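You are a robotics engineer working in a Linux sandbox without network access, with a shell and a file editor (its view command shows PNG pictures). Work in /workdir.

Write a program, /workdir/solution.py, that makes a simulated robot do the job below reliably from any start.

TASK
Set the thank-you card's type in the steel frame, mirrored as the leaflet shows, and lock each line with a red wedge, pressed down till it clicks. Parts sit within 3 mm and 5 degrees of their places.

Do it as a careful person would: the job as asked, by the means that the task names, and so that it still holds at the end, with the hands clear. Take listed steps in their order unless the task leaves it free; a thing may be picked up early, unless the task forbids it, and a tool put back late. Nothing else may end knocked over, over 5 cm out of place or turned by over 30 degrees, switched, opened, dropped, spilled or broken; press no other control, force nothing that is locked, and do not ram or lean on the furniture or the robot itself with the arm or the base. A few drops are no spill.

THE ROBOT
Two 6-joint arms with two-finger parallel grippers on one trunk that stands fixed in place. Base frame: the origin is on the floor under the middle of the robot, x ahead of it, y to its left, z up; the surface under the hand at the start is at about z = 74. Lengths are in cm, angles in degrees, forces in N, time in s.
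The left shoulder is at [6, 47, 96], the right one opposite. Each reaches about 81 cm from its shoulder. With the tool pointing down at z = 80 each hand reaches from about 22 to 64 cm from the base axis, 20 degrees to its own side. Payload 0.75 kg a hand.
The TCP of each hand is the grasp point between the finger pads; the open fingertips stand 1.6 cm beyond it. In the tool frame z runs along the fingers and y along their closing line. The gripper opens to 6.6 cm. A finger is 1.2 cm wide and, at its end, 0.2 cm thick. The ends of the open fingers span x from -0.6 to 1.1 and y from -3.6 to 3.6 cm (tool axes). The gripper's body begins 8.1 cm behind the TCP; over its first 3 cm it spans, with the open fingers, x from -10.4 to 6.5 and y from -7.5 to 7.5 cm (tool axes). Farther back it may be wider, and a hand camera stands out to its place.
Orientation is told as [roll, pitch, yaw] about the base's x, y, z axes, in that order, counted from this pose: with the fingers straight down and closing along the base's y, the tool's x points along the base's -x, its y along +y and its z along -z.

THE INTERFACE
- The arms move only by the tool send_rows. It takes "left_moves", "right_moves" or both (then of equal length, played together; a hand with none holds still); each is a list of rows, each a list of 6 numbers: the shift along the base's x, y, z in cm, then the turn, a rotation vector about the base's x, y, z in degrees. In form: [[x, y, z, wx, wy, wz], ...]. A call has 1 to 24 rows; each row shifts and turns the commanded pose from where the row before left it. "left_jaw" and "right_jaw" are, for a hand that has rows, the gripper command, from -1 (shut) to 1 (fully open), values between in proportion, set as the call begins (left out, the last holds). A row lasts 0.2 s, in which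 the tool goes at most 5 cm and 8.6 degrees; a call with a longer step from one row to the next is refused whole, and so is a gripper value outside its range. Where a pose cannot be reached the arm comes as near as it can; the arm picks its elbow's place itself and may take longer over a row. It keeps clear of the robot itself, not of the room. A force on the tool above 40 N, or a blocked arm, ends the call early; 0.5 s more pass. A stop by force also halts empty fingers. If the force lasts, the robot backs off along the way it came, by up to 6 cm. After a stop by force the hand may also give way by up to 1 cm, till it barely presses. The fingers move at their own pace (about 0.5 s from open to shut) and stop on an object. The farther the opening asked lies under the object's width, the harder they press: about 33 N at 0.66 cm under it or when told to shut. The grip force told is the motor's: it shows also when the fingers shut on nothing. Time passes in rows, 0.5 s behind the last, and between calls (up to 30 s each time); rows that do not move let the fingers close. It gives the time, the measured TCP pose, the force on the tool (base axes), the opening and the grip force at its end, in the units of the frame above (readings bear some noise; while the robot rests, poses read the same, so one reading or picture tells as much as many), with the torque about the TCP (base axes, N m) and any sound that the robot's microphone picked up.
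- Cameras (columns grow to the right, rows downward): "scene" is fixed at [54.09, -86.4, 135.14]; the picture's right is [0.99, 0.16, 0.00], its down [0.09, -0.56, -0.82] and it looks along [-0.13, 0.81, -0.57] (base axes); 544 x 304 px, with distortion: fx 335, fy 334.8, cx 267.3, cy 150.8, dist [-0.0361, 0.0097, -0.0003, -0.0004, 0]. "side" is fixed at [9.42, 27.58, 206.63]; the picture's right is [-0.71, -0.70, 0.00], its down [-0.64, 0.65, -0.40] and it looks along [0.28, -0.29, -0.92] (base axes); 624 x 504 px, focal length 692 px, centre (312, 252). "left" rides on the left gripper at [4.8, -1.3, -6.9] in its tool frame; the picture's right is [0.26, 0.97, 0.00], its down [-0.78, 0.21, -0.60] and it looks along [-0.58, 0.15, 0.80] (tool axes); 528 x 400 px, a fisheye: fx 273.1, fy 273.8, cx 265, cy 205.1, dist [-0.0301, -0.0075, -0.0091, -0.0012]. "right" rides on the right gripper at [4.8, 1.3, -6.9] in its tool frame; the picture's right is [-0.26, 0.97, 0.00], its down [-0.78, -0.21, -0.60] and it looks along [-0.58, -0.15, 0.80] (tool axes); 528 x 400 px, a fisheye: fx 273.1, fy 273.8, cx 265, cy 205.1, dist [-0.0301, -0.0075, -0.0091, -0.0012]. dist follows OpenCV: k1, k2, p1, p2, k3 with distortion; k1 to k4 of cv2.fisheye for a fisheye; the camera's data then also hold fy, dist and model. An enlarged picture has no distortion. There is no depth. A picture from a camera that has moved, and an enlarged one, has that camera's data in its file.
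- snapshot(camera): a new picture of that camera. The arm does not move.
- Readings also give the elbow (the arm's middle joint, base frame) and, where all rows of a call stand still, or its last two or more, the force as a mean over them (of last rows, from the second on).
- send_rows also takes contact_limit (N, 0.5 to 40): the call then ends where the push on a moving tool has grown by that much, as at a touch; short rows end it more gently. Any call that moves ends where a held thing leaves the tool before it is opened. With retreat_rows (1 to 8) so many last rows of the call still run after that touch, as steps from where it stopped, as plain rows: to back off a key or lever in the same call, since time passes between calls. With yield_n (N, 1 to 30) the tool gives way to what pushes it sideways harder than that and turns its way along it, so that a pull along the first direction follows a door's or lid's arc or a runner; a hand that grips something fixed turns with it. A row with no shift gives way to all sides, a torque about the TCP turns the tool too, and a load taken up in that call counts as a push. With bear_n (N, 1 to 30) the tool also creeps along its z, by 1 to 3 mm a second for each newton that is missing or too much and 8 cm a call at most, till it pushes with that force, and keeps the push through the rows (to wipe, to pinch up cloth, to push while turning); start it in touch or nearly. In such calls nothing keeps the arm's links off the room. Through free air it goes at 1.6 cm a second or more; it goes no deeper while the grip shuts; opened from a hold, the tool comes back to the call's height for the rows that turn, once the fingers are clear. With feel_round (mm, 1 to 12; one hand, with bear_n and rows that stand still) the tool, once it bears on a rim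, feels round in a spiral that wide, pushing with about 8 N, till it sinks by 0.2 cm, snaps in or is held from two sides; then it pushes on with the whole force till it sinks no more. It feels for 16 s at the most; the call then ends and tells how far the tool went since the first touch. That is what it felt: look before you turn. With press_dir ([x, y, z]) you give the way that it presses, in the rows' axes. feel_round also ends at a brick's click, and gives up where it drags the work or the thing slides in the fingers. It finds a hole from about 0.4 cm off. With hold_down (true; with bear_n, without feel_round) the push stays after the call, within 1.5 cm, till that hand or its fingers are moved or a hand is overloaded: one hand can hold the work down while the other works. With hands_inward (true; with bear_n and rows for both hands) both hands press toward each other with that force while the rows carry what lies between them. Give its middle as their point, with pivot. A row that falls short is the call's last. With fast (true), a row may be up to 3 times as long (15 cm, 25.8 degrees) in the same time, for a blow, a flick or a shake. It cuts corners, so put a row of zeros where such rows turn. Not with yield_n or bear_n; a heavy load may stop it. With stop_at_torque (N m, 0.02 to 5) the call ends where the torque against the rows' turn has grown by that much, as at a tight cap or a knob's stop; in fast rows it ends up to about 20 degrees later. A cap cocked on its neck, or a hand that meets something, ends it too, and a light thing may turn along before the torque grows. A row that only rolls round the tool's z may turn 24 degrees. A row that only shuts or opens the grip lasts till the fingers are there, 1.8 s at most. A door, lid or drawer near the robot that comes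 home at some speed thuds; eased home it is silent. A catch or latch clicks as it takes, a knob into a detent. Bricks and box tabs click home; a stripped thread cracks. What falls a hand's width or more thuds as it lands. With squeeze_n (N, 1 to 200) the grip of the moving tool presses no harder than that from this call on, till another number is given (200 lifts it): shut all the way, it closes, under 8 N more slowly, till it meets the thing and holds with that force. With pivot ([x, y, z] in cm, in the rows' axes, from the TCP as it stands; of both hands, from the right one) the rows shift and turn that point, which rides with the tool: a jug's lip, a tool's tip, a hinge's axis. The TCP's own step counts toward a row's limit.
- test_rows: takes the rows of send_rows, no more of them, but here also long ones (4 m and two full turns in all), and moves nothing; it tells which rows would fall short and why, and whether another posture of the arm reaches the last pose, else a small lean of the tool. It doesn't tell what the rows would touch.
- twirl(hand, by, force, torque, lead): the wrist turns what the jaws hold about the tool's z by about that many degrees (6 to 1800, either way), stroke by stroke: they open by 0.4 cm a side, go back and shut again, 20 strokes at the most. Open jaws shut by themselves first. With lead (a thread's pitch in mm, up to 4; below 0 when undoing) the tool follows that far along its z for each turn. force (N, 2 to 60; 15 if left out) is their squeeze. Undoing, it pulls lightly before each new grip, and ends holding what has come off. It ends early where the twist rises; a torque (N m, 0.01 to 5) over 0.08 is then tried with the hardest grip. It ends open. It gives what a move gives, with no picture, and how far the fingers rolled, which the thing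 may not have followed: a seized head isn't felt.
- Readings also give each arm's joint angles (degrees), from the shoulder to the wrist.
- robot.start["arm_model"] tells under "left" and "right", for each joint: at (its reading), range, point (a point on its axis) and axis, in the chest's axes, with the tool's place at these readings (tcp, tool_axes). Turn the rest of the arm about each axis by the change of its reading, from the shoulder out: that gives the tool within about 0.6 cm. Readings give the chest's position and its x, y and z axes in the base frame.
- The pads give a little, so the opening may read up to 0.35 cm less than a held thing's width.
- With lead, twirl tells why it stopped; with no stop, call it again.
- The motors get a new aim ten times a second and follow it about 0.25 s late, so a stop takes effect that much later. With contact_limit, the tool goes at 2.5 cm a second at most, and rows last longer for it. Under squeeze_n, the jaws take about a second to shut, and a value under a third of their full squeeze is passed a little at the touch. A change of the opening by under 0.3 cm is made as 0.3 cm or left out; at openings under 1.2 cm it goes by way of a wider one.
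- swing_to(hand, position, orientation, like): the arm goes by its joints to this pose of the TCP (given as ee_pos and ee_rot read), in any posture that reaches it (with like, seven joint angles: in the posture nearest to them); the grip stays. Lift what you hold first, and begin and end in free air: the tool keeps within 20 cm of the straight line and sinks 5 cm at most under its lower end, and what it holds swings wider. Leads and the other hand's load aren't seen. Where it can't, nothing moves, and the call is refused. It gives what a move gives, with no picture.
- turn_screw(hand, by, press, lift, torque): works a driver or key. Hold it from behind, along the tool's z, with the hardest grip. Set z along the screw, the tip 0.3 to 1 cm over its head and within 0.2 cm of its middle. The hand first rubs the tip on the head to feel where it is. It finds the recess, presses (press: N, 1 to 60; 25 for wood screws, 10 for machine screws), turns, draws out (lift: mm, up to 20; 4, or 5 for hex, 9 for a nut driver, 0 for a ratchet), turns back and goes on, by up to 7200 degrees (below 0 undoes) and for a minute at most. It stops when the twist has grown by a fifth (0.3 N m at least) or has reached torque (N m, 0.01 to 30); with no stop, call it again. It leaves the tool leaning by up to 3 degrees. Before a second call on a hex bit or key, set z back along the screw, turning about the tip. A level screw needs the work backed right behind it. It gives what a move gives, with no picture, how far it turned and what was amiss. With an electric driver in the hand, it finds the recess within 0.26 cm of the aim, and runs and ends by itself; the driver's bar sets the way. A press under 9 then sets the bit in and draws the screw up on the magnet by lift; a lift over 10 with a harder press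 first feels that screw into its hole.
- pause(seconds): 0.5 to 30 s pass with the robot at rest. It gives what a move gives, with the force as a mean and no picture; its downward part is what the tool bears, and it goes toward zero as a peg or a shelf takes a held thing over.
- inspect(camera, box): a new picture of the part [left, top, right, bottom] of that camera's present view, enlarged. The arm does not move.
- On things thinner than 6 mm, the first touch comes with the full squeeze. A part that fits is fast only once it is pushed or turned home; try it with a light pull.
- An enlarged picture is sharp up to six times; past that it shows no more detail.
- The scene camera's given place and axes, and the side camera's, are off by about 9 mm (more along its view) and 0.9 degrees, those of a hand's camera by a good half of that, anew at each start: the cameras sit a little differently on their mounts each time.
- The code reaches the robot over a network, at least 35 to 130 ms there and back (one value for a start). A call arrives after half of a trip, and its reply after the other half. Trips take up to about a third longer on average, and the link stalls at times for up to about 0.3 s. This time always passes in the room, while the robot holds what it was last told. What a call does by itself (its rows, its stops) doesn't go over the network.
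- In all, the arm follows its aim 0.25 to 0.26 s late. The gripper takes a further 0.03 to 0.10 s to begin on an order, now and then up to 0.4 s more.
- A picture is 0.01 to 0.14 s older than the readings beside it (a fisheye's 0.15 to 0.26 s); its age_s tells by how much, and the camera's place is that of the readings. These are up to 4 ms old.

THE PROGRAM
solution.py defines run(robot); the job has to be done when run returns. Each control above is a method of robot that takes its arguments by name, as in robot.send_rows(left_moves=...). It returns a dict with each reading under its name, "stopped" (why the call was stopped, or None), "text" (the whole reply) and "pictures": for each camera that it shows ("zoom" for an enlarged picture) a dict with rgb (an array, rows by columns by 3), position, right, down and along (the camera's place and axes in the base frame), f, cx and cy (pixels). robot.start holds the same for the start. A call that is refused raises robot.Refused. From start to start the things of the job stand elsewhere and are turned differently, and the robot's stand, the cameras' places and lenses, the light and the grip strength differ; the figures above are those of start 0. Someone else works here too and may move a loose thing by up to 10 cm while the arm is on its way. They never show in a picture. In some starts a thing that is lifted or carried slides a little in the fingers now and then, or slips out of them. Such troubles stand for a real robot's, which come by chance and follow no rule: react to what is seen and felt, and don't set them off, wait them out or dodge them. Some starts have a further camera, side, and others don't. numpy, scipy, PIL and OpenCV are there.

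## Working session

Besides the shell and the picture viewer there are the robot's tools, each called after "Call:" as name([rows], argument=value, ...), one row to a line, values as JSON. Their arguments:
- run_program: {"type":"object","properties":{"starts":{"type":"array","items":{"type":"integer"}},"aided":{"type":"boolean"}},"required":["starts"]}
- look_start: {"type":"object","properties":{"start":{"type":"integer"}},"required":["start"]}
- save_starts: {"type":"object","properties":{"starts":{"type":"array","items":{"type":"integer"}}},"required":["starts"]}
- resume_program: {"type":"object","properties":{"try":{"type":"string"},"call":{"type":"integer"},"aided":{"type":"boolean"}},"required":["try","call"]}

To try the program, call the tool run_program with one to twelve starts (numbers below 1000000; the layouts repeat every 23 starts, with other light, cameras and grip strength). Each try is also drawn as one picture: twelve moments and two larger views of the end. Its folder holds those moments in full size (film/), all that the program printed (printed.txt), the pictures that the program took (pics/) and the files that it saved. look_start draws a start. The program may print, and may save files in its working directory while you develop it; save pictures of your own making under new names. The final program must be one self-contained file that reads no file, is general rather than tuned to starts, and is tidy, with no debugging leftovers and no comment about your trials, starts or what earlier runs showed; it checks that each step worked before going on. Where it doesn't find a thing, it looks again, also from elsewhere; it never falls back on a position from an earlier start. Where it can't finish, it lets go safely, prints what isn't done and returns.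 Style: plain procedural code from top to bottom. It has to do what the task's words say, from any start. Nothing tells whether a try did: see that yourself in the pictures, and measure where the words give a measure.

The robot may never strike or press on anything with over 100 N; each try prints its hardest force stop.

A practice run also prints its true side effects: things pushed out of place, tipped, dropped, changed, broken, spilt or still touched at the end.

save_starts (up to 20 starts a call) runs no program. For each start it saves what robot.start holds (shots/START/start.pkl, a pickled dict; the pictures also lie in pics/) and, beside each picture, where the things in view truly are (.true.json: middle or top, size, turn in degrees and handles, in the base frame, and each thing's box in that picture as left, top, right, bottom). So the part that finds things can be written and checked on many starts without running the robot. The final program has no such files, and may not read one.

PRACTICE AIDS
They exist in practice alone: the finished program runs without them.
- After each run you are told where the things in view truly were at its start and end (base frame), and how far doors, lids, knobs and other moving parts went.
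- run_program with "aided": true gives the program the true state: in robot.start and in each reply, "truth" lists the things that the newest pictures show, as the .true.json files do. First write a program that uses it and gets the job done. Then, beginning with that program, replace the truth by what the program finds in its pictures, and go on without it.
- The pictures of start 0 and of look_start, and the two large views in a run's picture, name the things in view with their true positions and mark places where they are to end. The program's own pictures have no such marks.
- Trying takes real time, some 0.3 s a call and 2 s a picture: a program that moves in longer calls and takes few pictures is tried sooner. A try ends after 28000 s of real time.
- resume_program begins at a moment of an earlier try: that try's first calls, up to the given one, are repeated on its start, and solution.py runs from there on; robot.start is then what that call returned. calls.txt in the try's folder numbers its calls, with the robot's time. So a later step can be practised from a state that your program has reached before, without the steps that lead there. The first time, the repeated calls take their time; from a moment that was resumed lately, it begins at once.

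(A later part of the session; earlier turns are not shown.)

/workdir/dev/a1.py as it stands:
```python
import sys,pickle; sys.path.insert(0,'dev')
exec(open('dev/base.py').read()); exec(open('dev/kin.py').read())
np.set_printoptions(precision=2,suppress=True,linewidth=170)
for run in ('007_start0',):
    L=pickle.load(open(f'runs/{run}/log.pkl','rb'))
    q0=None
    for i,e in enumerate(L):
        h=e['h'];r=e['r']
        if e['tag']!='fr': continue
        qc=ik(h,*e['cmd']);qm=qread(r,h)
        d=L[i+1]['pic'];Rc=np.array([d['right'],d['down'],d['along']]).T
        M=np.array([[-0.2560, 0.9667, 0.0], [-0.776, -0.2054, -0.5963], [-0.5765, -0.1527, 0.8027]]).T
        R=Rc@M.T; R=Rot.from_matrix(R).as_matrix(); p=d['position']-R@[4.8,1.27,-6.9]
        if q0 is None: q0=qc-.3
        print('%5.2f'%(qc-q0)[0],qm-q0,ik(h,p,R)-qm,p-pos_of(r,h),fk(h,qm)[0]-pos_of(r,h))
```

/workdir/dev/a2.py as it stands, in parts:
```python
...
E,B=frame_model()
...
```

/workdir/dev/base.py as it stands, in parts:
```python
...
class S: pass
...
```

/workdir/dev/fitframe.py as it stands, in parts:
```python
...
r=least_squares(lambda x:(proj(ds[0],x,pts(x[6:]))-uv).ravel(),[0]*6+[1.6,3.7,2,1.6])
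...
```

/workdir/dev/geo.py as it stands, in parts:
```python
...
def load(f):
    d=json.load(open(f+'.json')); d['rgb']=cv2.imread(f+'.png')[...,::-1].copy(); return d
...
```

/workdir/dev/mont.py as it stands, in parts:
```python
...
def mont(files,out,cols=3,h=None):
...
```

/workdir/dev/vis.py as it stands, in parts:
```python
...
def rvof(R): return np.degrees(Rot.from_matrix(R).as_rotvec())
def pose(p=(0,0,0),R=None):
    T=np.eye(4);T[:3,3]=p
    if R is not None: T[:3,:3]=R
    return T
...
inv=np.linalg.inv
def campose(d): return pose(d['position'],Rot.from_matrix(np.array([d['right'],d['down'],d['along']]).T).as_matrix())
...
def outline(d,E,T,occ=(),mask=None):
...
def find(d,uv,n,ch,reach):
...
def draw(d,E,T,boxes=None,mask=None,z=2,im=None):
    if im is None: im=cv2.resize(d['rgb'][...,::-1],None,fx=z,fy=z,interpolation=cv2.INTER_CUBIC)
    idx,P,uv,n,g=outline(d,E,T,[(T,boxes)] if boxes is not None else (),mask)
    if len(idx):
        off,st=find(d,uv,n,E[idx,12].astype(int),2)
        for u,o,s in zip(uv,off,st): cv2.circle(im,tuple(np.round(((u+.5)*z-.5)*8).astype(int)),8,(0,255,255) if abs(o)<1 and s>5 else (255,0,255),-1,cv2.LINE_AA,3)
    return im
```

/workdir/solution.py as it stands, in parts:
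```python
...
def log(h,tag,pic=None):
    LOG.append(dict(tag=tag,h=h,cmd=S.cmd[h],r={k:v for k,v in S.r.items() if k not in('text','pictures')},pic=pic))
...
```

View /workdir/dev/m.png

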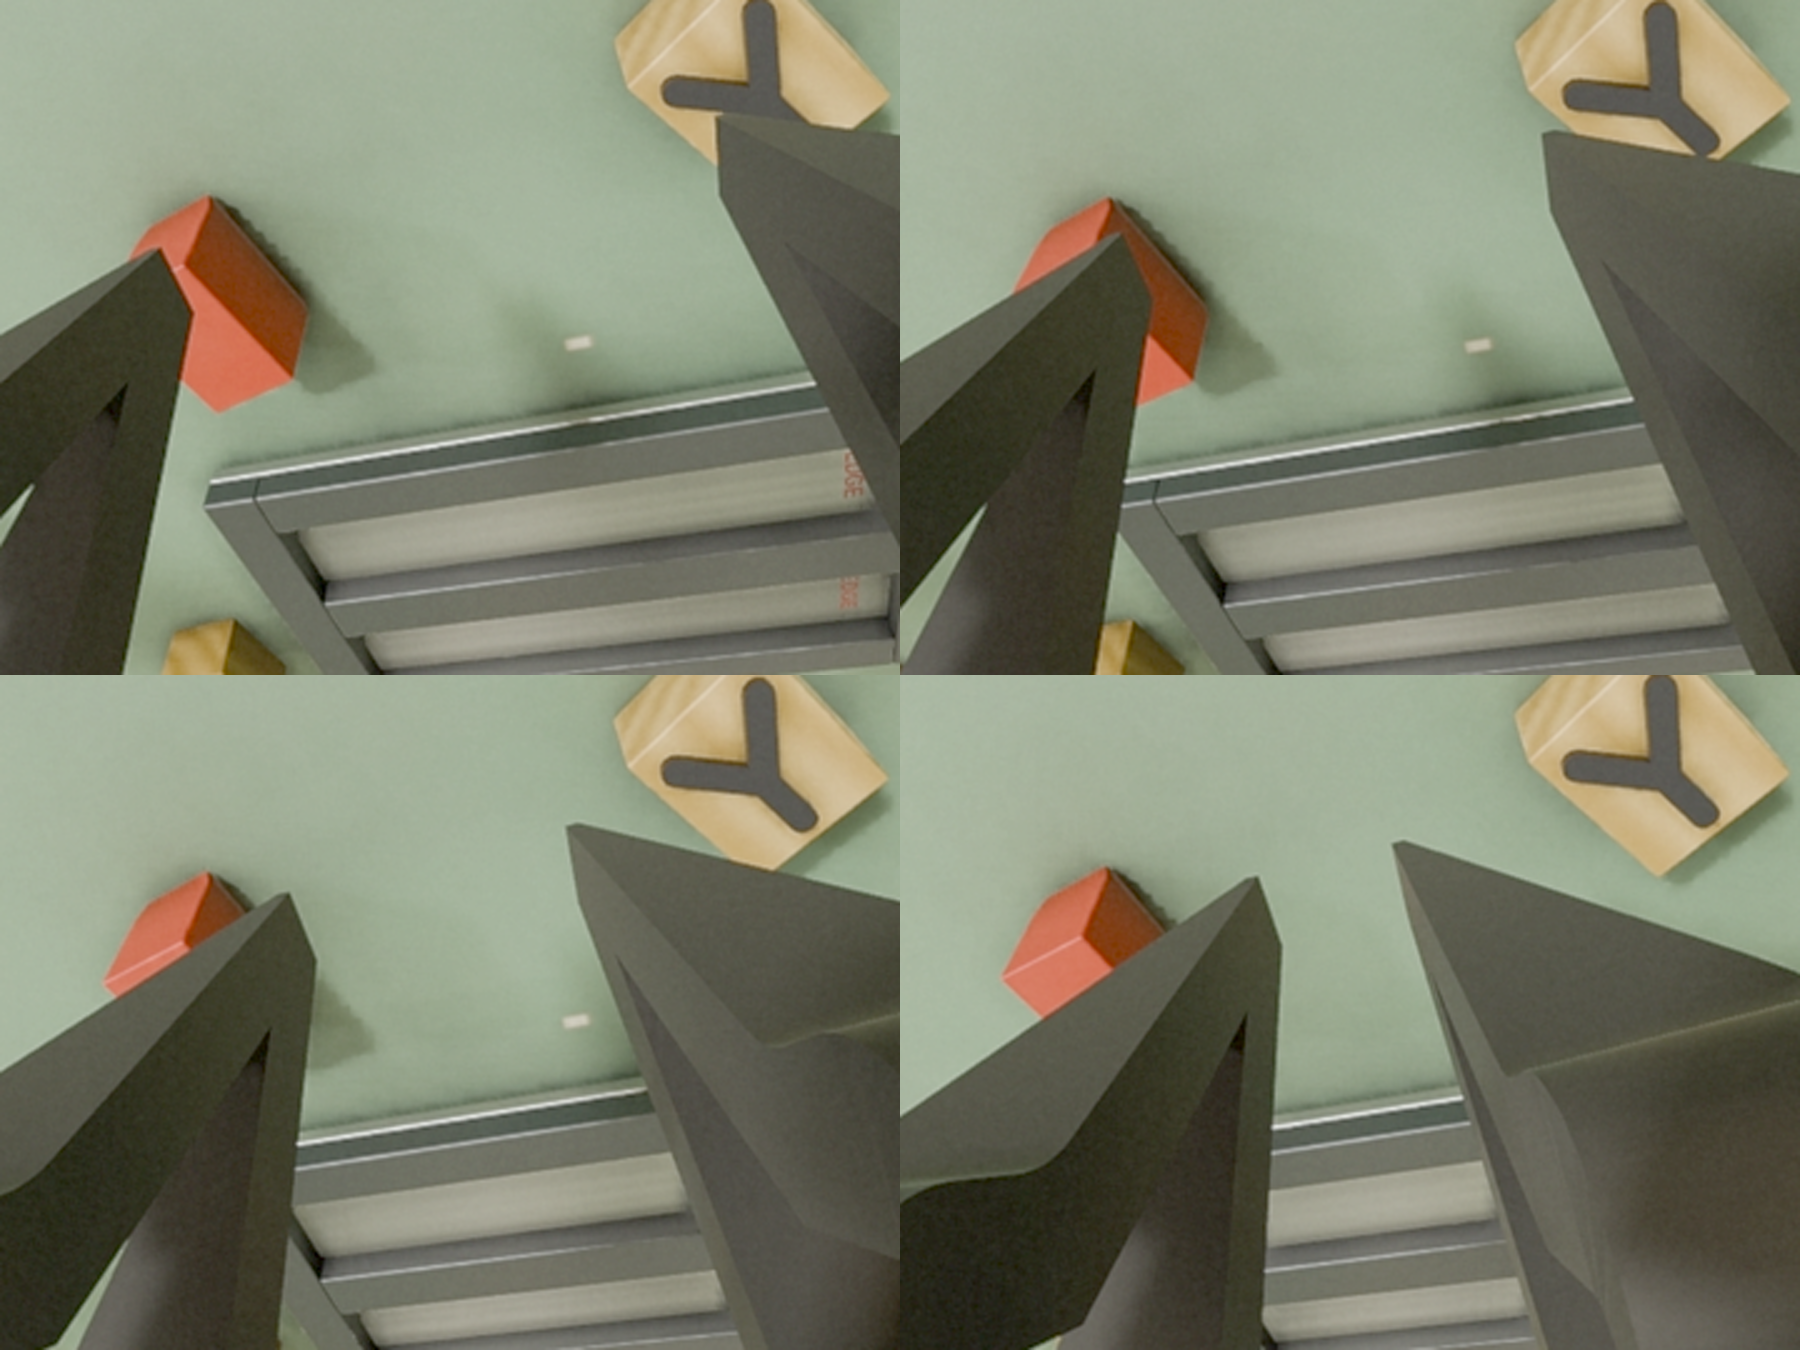

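View /workdir/dev/m2.png

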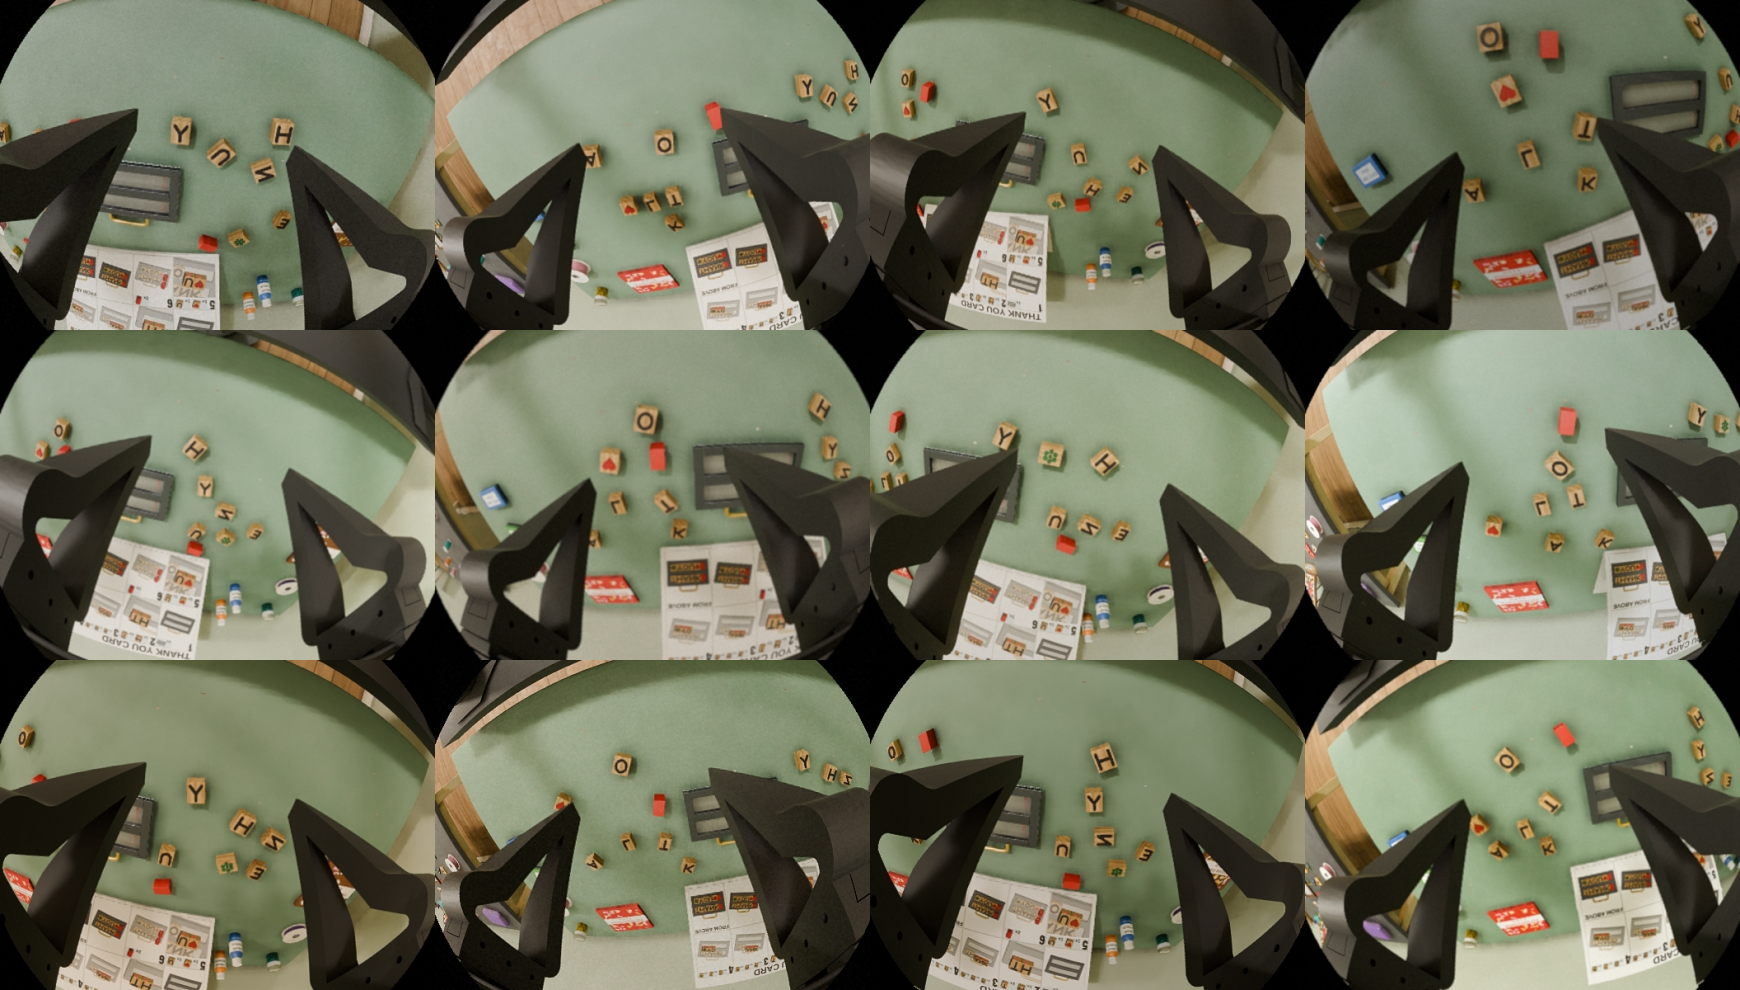

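```bash
mkdir -p /workdir/dev/old; cd /workdir/dev; mv a1.py a2.py a4.py a6.py a7.py fitframe.py old/; cat > fing.py <<'EOF'
import sys,pickle,time; sys.path.insert(0,'dev')
from vis import *; from mont import mont
np.set_printoptions(precision=3,suppress=True,linewidth=170)
def loft(A,B,ch,step,k=None):
    """two convex rings (same count), edges of the solid between them"""
    A=np.array(A,float);B=np.array(B,float);c=np.r_[A,B].mean(0);n=len(A)
    def nrm(p,q,r):
        v=np.cross(q-p,r-p);v/=np.linalg.norm(v);return v*np.sign(v@(p-c))
    na,nb=nrm(*A[:3]),nrm(*B[:3]);S=[nrm(A[i],A[(i+1)%n],B[i]) for i in range(n)];rows=[]
    for i in range(n):
        j=(i+1)%n
        for m,(p,q,u,v) in enumerate(((A[i],A[j],na,S[i]),(B[i],B[j],nb,S[i]),(A[i],B[i],S[i-1],S[i]))):
            l=np.linalg.norm(q-p);kk=k[m] if k else max(1,round(l/step))
            for s in (np.arange(kk)+.5)/kk: rows.append([*(p+s*(q-p)),*((q-p)/l),*u,*v,ch])
    return np.array(rows)
def fingers(g,w):
    x0,x1,d0,t0,xa,xb,d1,t1=g;E=[]
    for s in(1,-1):
        ring=lambda xa,xb,d,t,z:[(xa,s*(w/2+d),z),(xb,s*(w/2+d),z),(xb,s*(w/2+d+t),z),(xa,s*(w/2+d+t),z)]
        E.append(loft(ring(x0,x1,d0,t0,1.6),ring(xa,xb,d1,t1,-2.4),1,.2,(6,0,24)))
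    return np.vstack(E)
MR=pose([4.8,1.27,-6.9],Rot.from_matrix(np.array([[-0.2560, 0.9667, 0.0], [-0.776, -0.2054, -0.5963], [-0.5765, -0.1527, 0.8027]]).T).as_matrix())
ML=np.diag([1,-1,1,1])@MR@np.diag([-1,1,1,1]);MN={'left':ML,'right':MR}
if __name__=='__main__':
  G=[]
  L=pickle.load(open('runs/009_start0/log.pkl','rb'))
  G.append(dict(h='right',s=-1,v=[(l['pic'],l['r']['right_gripper_width']) for l in L if l['tag'] in('jaw','jawz')]))
  for s in range(23):
    st=pickle.load(open(f'shots/{s}/start.pkl','rb'))
    for h in MN: G.append(dict(h=h,s=s,v=[(st['pictures'][h],6.6)]))
  for v in G: v['T']=inv(MN[v['h']]);v['x']=np.zeros(6)
  g=np.array([-.6,.6,0,.2,-1.4,1.7,.2,1.2]);g0=g.copy()
  for reach in (25,20,15,12,8,8,6,6,4,4,3,3,2,2,2,2):
    H=np.diag([1e2,1e2,1e2,1e2,1,1,1,1.]);b=H@(g0-g);sc=[];back=[]
    for v in G:
        rows=[]
        for d,w in v['v']:
            E=fingers(g,w);T=inv(MN[v['h']])@pose(v['x'][3:],Rot.from_rotvec(v['x'][:3]).as_matrix())
            idx,P,uv,n,gg=outline(d,E,T);off,st=find(d,uv,n,E[idx,12].astype(int),reach);gt=gg@T[:3,:3]
            D=np.array([(gt*(fingers(g+e*1e-5,w)-E)[idx,:3]/1e-5).sum(1) for e in np.eye(8)]).T
            wt=np.clip(st/20,0,1)*(st>5)/(1+(off/(reach*.4))**2)**2
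            rows.append(np.c_[np.cross(E[idx,:3],gt),gt,D,off,wt,(np.abs(off)<1)&(st>5)])
        rows=np.vstack(rows);A,Y,wt=rows[:,:6],rows[:,6:15],rows[:,15];sc.append(rows[:,16].mean())
        Pr=np.diag(1/np.array([.008]*3+[.4]*3)**2)*1;N=A.T@(A*wt[:,None])+Pr;r=A.T@(Y*wt[:,None]);r[:,-1]-=Pr@v['x']
        K=np.linalg.solve(N,r);Z=Y.T@(Y*wt[:,None])-r.T@K;H=H+Z[:-1,:-1];b=b+Z[:-1,-1];back.append(K)
    x=np.linalg.solve(H,b)*(reach<15);g+=x
    for v,K in zip(G,back): v['x']+=K[:,-1]-K[:,:-1]@x
    print(reach,g,np.percentile(sc,[0,10,50,90]),sc[0])
  X=np.array([v['x'] for v in G])*[57.3,57.3,57.3,1,1,1];print(X.mean(0),X.std(0),np.abs(X).max(0));print(X[:8],X[20])
  T=lambda v:inv(MN[v['h']])@pose(v['x'][3:],Rot.from_rotvec(v['x'][:3]).as_matrix())
  mont([draw(v['v'][k][0],fingers(g,v['v'][k][1]),T(v),z=1.5) for v,k in((G[0],1),(G[0],7),(G[np.argmin(sc)],0),(G[8],0))],'dev/m.png',2)
EOF
cd ..; python3 dev/fing.py
```

```text
25 [-0.6  0.6  0.   0.2 -1.4  1.7  0.2  1.2] [0.    0.    0.025 0.135] 0.3591101694915254
20 [-0.6  0.6  0.   0.2 -1.4  1.7  0.2  1.2] [0.042 0.093 0.45  0.682] 0.5453597497393118
15 [-0.6  0.6  0.   0.2 -1.4  1.7  0.2  1.2] [0.025 0.333 0.667 0.833] 0.5245046923879041
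12 [-0.37   0.654  0.007  0.218 -1.723  1.503  0.361  1.367] [0.075 0.442 0.708 0.828] 0.5224191866527633
8 [-0.349  0.645  0.005  0.201 -1.769  1.471  0.387  1.421] [0.075 0.52  0.908 0.995] 0.8507306889352818
8 [-0.347  0.647  0.004  0.189 -1.778  1.463  0.393  1.444] [0.075 0.567 0.925 0.987] 0.8862212943632568
6 [-0.345  0.648  0.002  0.183 -1.775  1.46   0.391  1.467] [0.067 0.605 0.933 0.99 ] 0.8934169278996865
6 [-0.344  0.649  0.001  0.183 -1.774  1.459  0.391  1.481] [0.067 0.627 0.933 0.99 ] 0.8975966562173459
4 [-0.342  0.65  -0.001  0.183 -1.769  1.457  0.389  1.499] [0.108 0.637 0.95  0.995] 0.8996865203761756
4 [-0.341  0.651 -0.001  0.184 -1.769  1.456  0.39   1.507] [0.075 0.643 0.95  0.995] 0.8996865203761756
3 [-0.34   0.651 -0.002  0.183 -1.766  1.455  0.388  1.515] [0.067 0.65  0.958 0.995] 0.896551724137931
3 [-0.339  0.652 -0.002  0.183 -1.765  1.454  0.388  1.517] [0.067 0.66  0.958 0.995] 0.8975966562173459
2 [-0.339  0.652 -0.002  0.182 -1.763  1.454  0.387  1.519] [0.075 0.665 0.958 0.995] 0.8975966562173459
2 [-0.338  0.653 -0.003  0.182 -1.761  1.455  0.387  1.52 ] [0.083 0.655 0.967 0.995] 0.8986415882967607
2 [-0.337  0.653 -0.003  0.182 -1.76   1.455  0.386  1.52 ] [0.092 0.655 0.967 0.995] 0.8975966562173459
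2 [-0.337  0.653 -0.003  0.182 -1.76   1.455  0.386  1.52 ] [0.083 0.803 0.967 0.995] 0.8996865203761756
[ 0.071  0.003 -0.027  0.105 -0.048  0.096] [0.207 0.249 0.347 0.414 0.292 0.539] [0.5   0.52  0.851 0.97  0.682 1.394]
[[ 0.1   -0.461  0.353 -0.189 -0.032  0.531]
 [-0.016 -0.14   0.02   0.073 -0.107  0.682]
 [-0.039 -0.298  0.233 -0.172 -0.047  0.517]
 [ 0.452  0.287 -0.09   0.474 -0.223 -0.534]
 [-0.204  0.466 -0.091  0.156 -0.139  0.408]
 [-0.021 -0.034  0.153 -0.182  0.224  0.851]
 [ 0.47   0.243 -0.304 -0.319  0.12   0.278]
 [ 0.5    0.189 -0.235  0.162  0.031  0.769]] [-0.088  0.001  0.111 -0.291  0.128 -0.213]
```

View /workdir/dev/m.png

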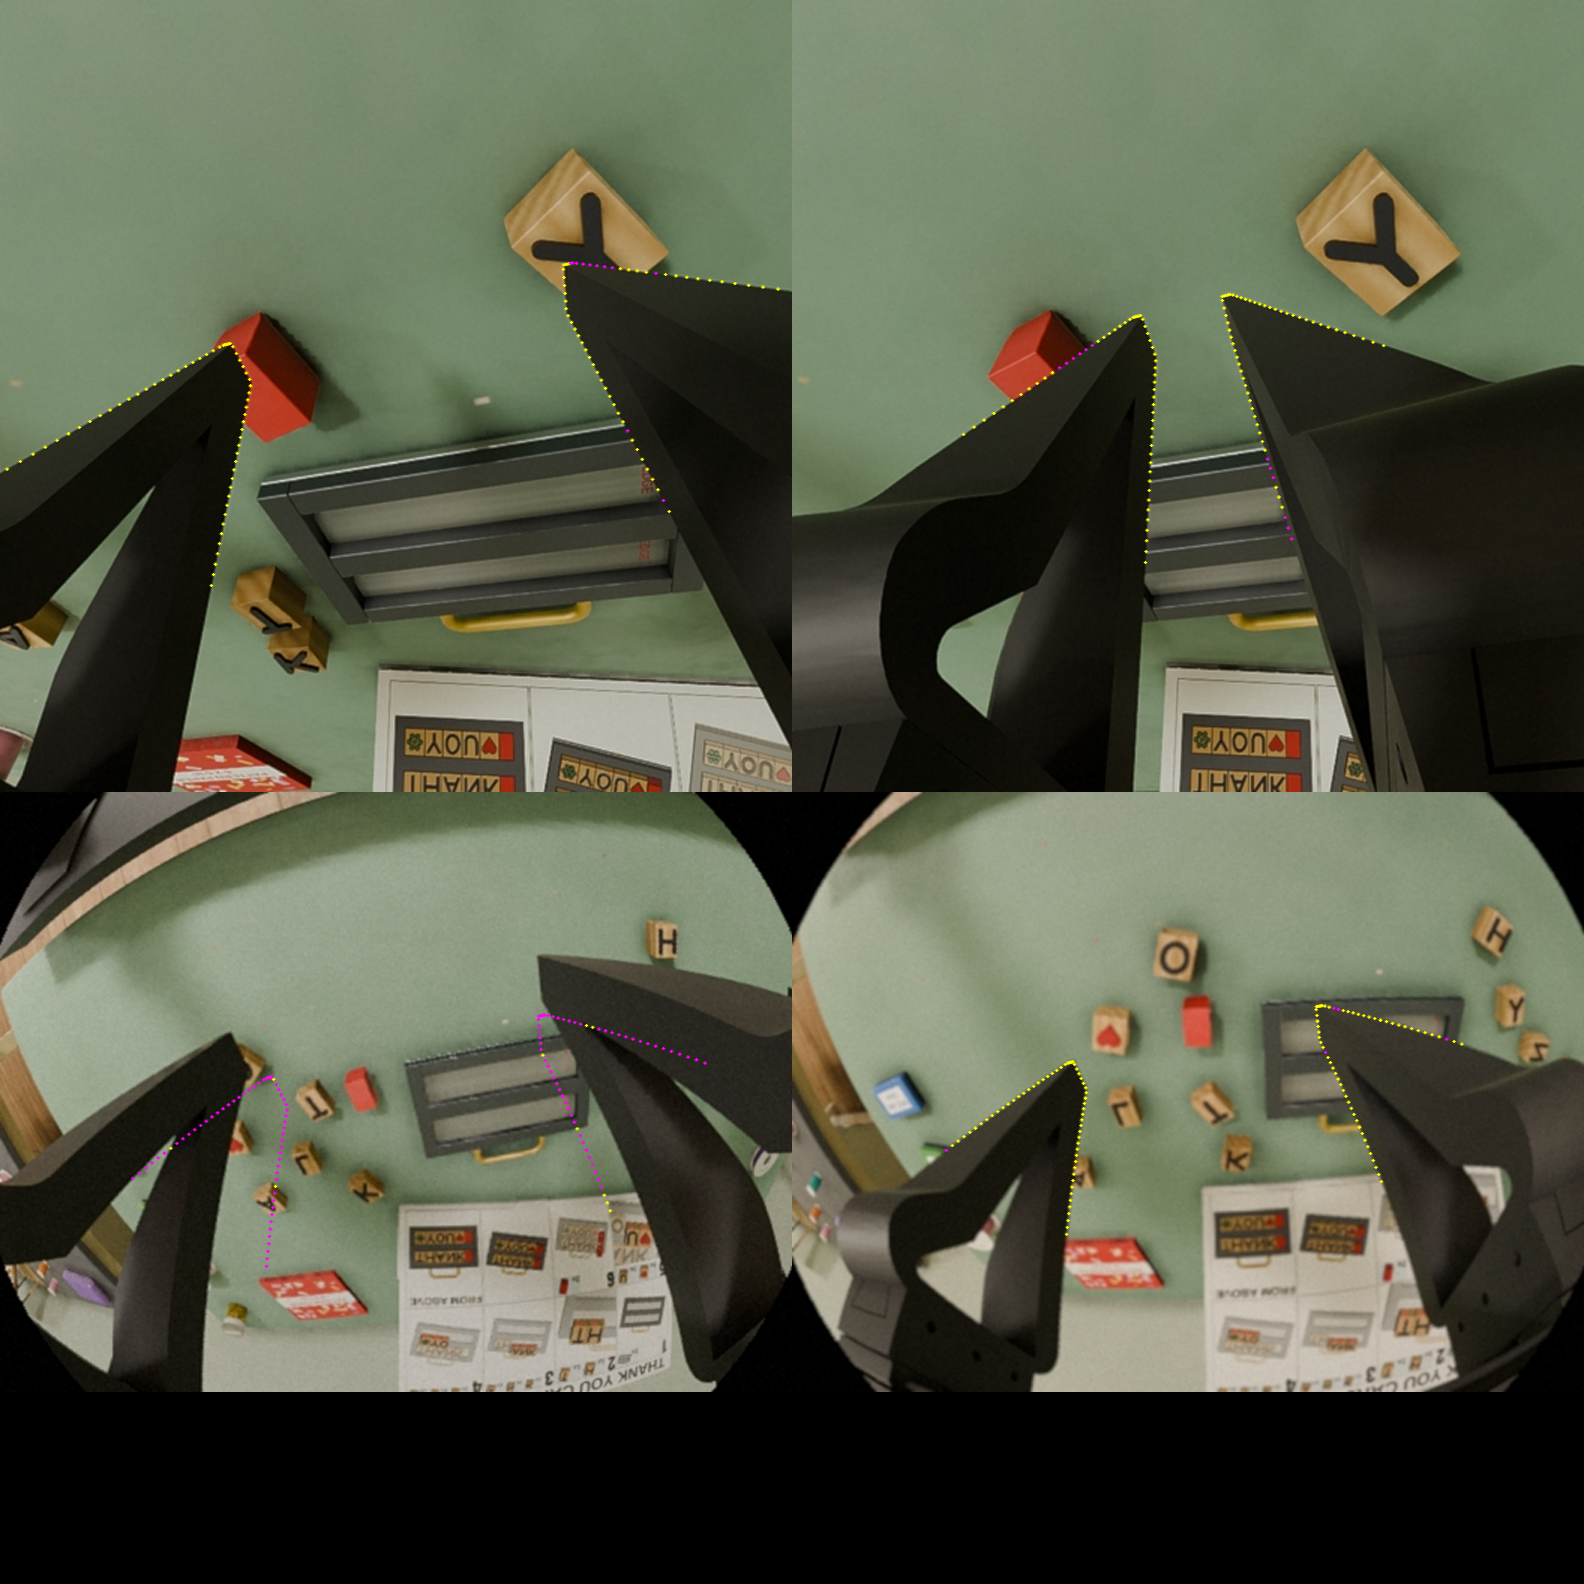

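```bash
cd /workdir; cat > /tmp/t.py <<'EOF'
import sys,pickle; sys.path.insert(0,'dev')
from fing import *
R0=np.diag([-1.,1,-1])
for s in range(23):
    st=pickle.load(open(f'shots/{s}/start.pkl','rb'));o=[]
    for h in MN:
        T=pose(st[h+'_ee_pos'],Rot.from_euler('xyz',st[h+'_ee_rot'],degrees=True).as_matrix()@R0);d=st['pictures'][h]
        M=inv(T)@campose(d);o+=[np.round(M[:3,3],2),np.round(rvof(M[:3,:3]@MN[h][:3,:3].T),1),d['f'],d['cx'],d['cy']]
    print(s,*o)
print(st.keys());print({k:v for k,v in st['pictures']['right'].items() if k!='rgb'});print({k:v for k,v in st['pictures']['scene'].items() if k!='rgb'})
print(st['arm_model']['right'])
EOF
python3 /tmp/t.py
```

```text
0 [ 4.68 -1.32 -6.92] [ 0.1  0.  -0. ] 273.1 265.0 205.1 [ 4.76  1.2  -6.9 ] [ 0.1 -0.  -0. ] 273.1 265.0 205.1
1 [ 4.68 -1.31 -6.91] [0.1 0.1 0.1] 273.1 265.0 205.1 [ 4.75  1.24 -6.91] [0.1 0.  0.1] 273.1 265.0 205.1
2 [ 4.9  -1.29 -6.91] [ 0.  -0.   0.1] 273.1 265.0 205.1 [ 4.84  1.27 -6.91] [ 0.1 -0.   0. ] 273.1 265.0 205.1
3 [ 4.85 -1.3  -6.91] [-0.  0.  0.] 273.1 265.0 205.1 [ 4.81  1.23 -6.88] [-0.   0.   0.1] 273.1 265.0 205.1
4 [ 4.67 -1.3  -6.91] [0.1 0.  0. ] 273.1 265.0 205.1 [ 4.75  1.25 -6.88] [ 0. -0.  0.] 273.1 265.0 205.1
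5 [ 4.86 -1.2  -6.88] [ 0.  -0.1 -0.1] 273.1 265.0 205.1 [ 4.83  1.3  -6.9 ] [ 0.1 -0.  -0.1] 273.1 265.0 205.1
6 [ 4.87 -1.33 -6.87] [ 0.  -0.  -0.1] 273.1 265.0 205.1 [ 4.84  1.24 -6.92] [ 0.1 -0.  -0. ] 273.1 265.0 205.1
7 [ 4.75 -1.35 -6.93] [ 0.  -0.  -0.1] 273.1 265.0 205.1 [ 4.79  1.22 -6.92] [ 0.  -0.1 -0. ] 273.1 265.0 205.1
8 [ 4.88 -1.29 -6.91] [-0.  -0.1  0.1] 273.1 265.0 205.1 [ 4.8   1.26 -6.92] [ 0. -0.  0.] 273.1 265.0 205.1
9 [ 4.89 -1.28 -6.92] [-0.   0.   0.1] 273.1 265.0 205.1 [ 4.84  1.29 -6.88] [ 0.  -0.   0.1] 273.1 265.0 205.1
10 [ 4.86 -1.23 -6.88] [ 0. -0.  0.] 273.1 265.0 205.1 [ 4.82  1.31 -6.94] [ 0.  0. -0.] 273.1 265.0 205.1
11 [ 4.76 -1.19 -6.94] [ 0.1 -0.1 -0. ] 273.1 265.0 205.1 [ 4.74  1.29 -6.91] [0.  0.  0.1] 273.1 265.0 205.1
12 [ 4.78 -1.18 -6.92] [-0. -0.  0.] 273.1 265.0 205.1 [ 4.82  1.3  -6.92] [-0.  -0.1  0. ] 273.1 265.0 205.1
13 [ 4.91 -1.31 -6.93] [ 0.  -0.1 -0.1] 273.1 265.0 205.1 [ 4.83  1.26 -6.89] [ 0.  -0.2 -0.1] 273.1 265.0 205.1
14 [ 4.87 -1.29 -6.9 ] [-0.   0.1 -0.1] 273.1 265.0 205.1 [ 4.82  1.28 -6.91] [-0.   0.  -0.1] 273.1 265.0 205.1
15 [ 4.7  -1.35 -6.94] [ 0.  -0.1  0. ] 273.1 265.0 205.1 [ 4.73  1.21 -6.91] [ 0.1 -0.1  0. ] 273.1 265.0 205.1
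16 [ 4.87 -1.27 -6.93] [-0.  -0.1  0. ] 273.1 265.0 205.1 [ 4.82  1.29 -6.93] [-0.  -0.1  0. ] 273.1 265.0 205.1
17 [ 4.72 -1.17 -6.93] [ 0.  -0.   0.1] 273.1 265.0 205.1 [ 4.71  1.33 -6.88] [-0.1 -0.1  0.1] 273.1 265.0 205.1
18 [ 4.84 -1.16 -6.87] [-0.1 -0.1 -0. ] 273.1 265.0 205.1 [ 4.79  1.37 -6.9 ] [ 0.  -0.1 -0. ] 273.1 265.0 205.1
19 [ 4.72 -1.18 -6.91] [-0.  0. -0.] 273.1 265.0 205.1 [ 4.73  1.32 -6.9 ] [-0.  0.  0.] 273.1 265.0 205.1
20 [ 4.69 -1.38 -6.9 ] [-0.  0. -0.] 273.1 265.0 205.1 [ 4.75  1.22 -6.88] [-0.   0.1  0. ] 273.1 265.0 205.1
21 [ 4.69 -1.34 -6.94] [ 0.  -0.1  0.1] 273.1 265.0 205.1 [ 4.73  1.21 -6.91] [-0.  -0.1  0.2] 273.1 265.0 205.1
22 [ 4.81 -1.18 -6.9 ] [ 0.1  0.1 -0. ] 273.1 265.0 205.1 [ 4.76  1.31 -6.89] [0. 0. 0.] 273.1 265.0 205.1
dict_keys(['stopped', 'text', 'time', 'left_ee_pos', 'left_ee_rot', 'left_contact_force', 'left_wrist_torque', 'left_gripper_width', 'left_gripper_force', 'left_joint angles', 'left_elbow', 'right_ee_pos', 'right_ee_rot', 'right_contact_force', 'right_wrist_torque', 'right_gripper_width', 'right_gripper_force', 'right_joint angles', 'right_elbow', 'chest position', 'chest axes', 'pictures', 'arm_model'])
{'position': array([ 31.51, -19.37, 111.54]), 'right': array([ 0.251,  0.968, -0.017]), 'down': array([ 0.788, -0.194,  0.585]), 'along': array([ 0.562, -0.16 , -0.811]), 'f': 273.1, 'cx': 265.0, 'cy': 205.1, 'fy': 273.8, 'dist': array([-0.03 , -0.007, -0.009, -0.001]), 'model': 'fisheye', 'age_s': 0.211}
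{'position': array([ 22.72,  59.25, 186.93]), 'right': array([-0.935, -0.355,  0.   ]), 'down': array([-0.292,  0.769, -0.569]), 'along': array([ 0.202, -0.532, -0.822]), 'f': 399.9, 'cx': 267.3, 'cy': 150.8, 'fy': 399.6, 'dist': array([-0.036,  0.01 , -0.   , -0.   ,  0.   ]), 'model': 'radial', 'age_s': 0.086}
{'at': [40.97, 8.69, 0.0, 81.75, 0.15, 90.83, 40.65], 'range': [[-175.0, 175.0], [-104.0, 70.0], [0.0, 0.0], [2.0, 178.0], [-175.0, 175.0], [-105.0, 126.0], [-175.0, 175.0]], 'point': [[6.0, -47.0, -4.81], [6.0, -47.0, 0.0], [6.0, -47.0, 0.0], [13.87, -40.17, 28.76], [28.97, -27.06, 28.61], [36.52, -20.5, 28.53], [36.33, -20.63, 18.06]], 'axis': [[0.0, 0.0, 1.0], [-0.6556, 0.7551, 0.0], [0.0, 0.0, 0.0], [-0.6556, 0.7551, 0.0], [0.7551, 0.6556, -0.0075], [-0.6556, 0.7551, 0.0026], [-0.0183, -0.0125, -0.9998]], 'slides': [False, False, False, False, False, False, False], 'tcp': [36.16, -20.75, 8.56], 'tool_axes': [[-0.9998, -0.0046, 0.0176], [-0.0049, 0.9999, -0.0124], [-0.0175, -0.0124, -0.9998]]}
```

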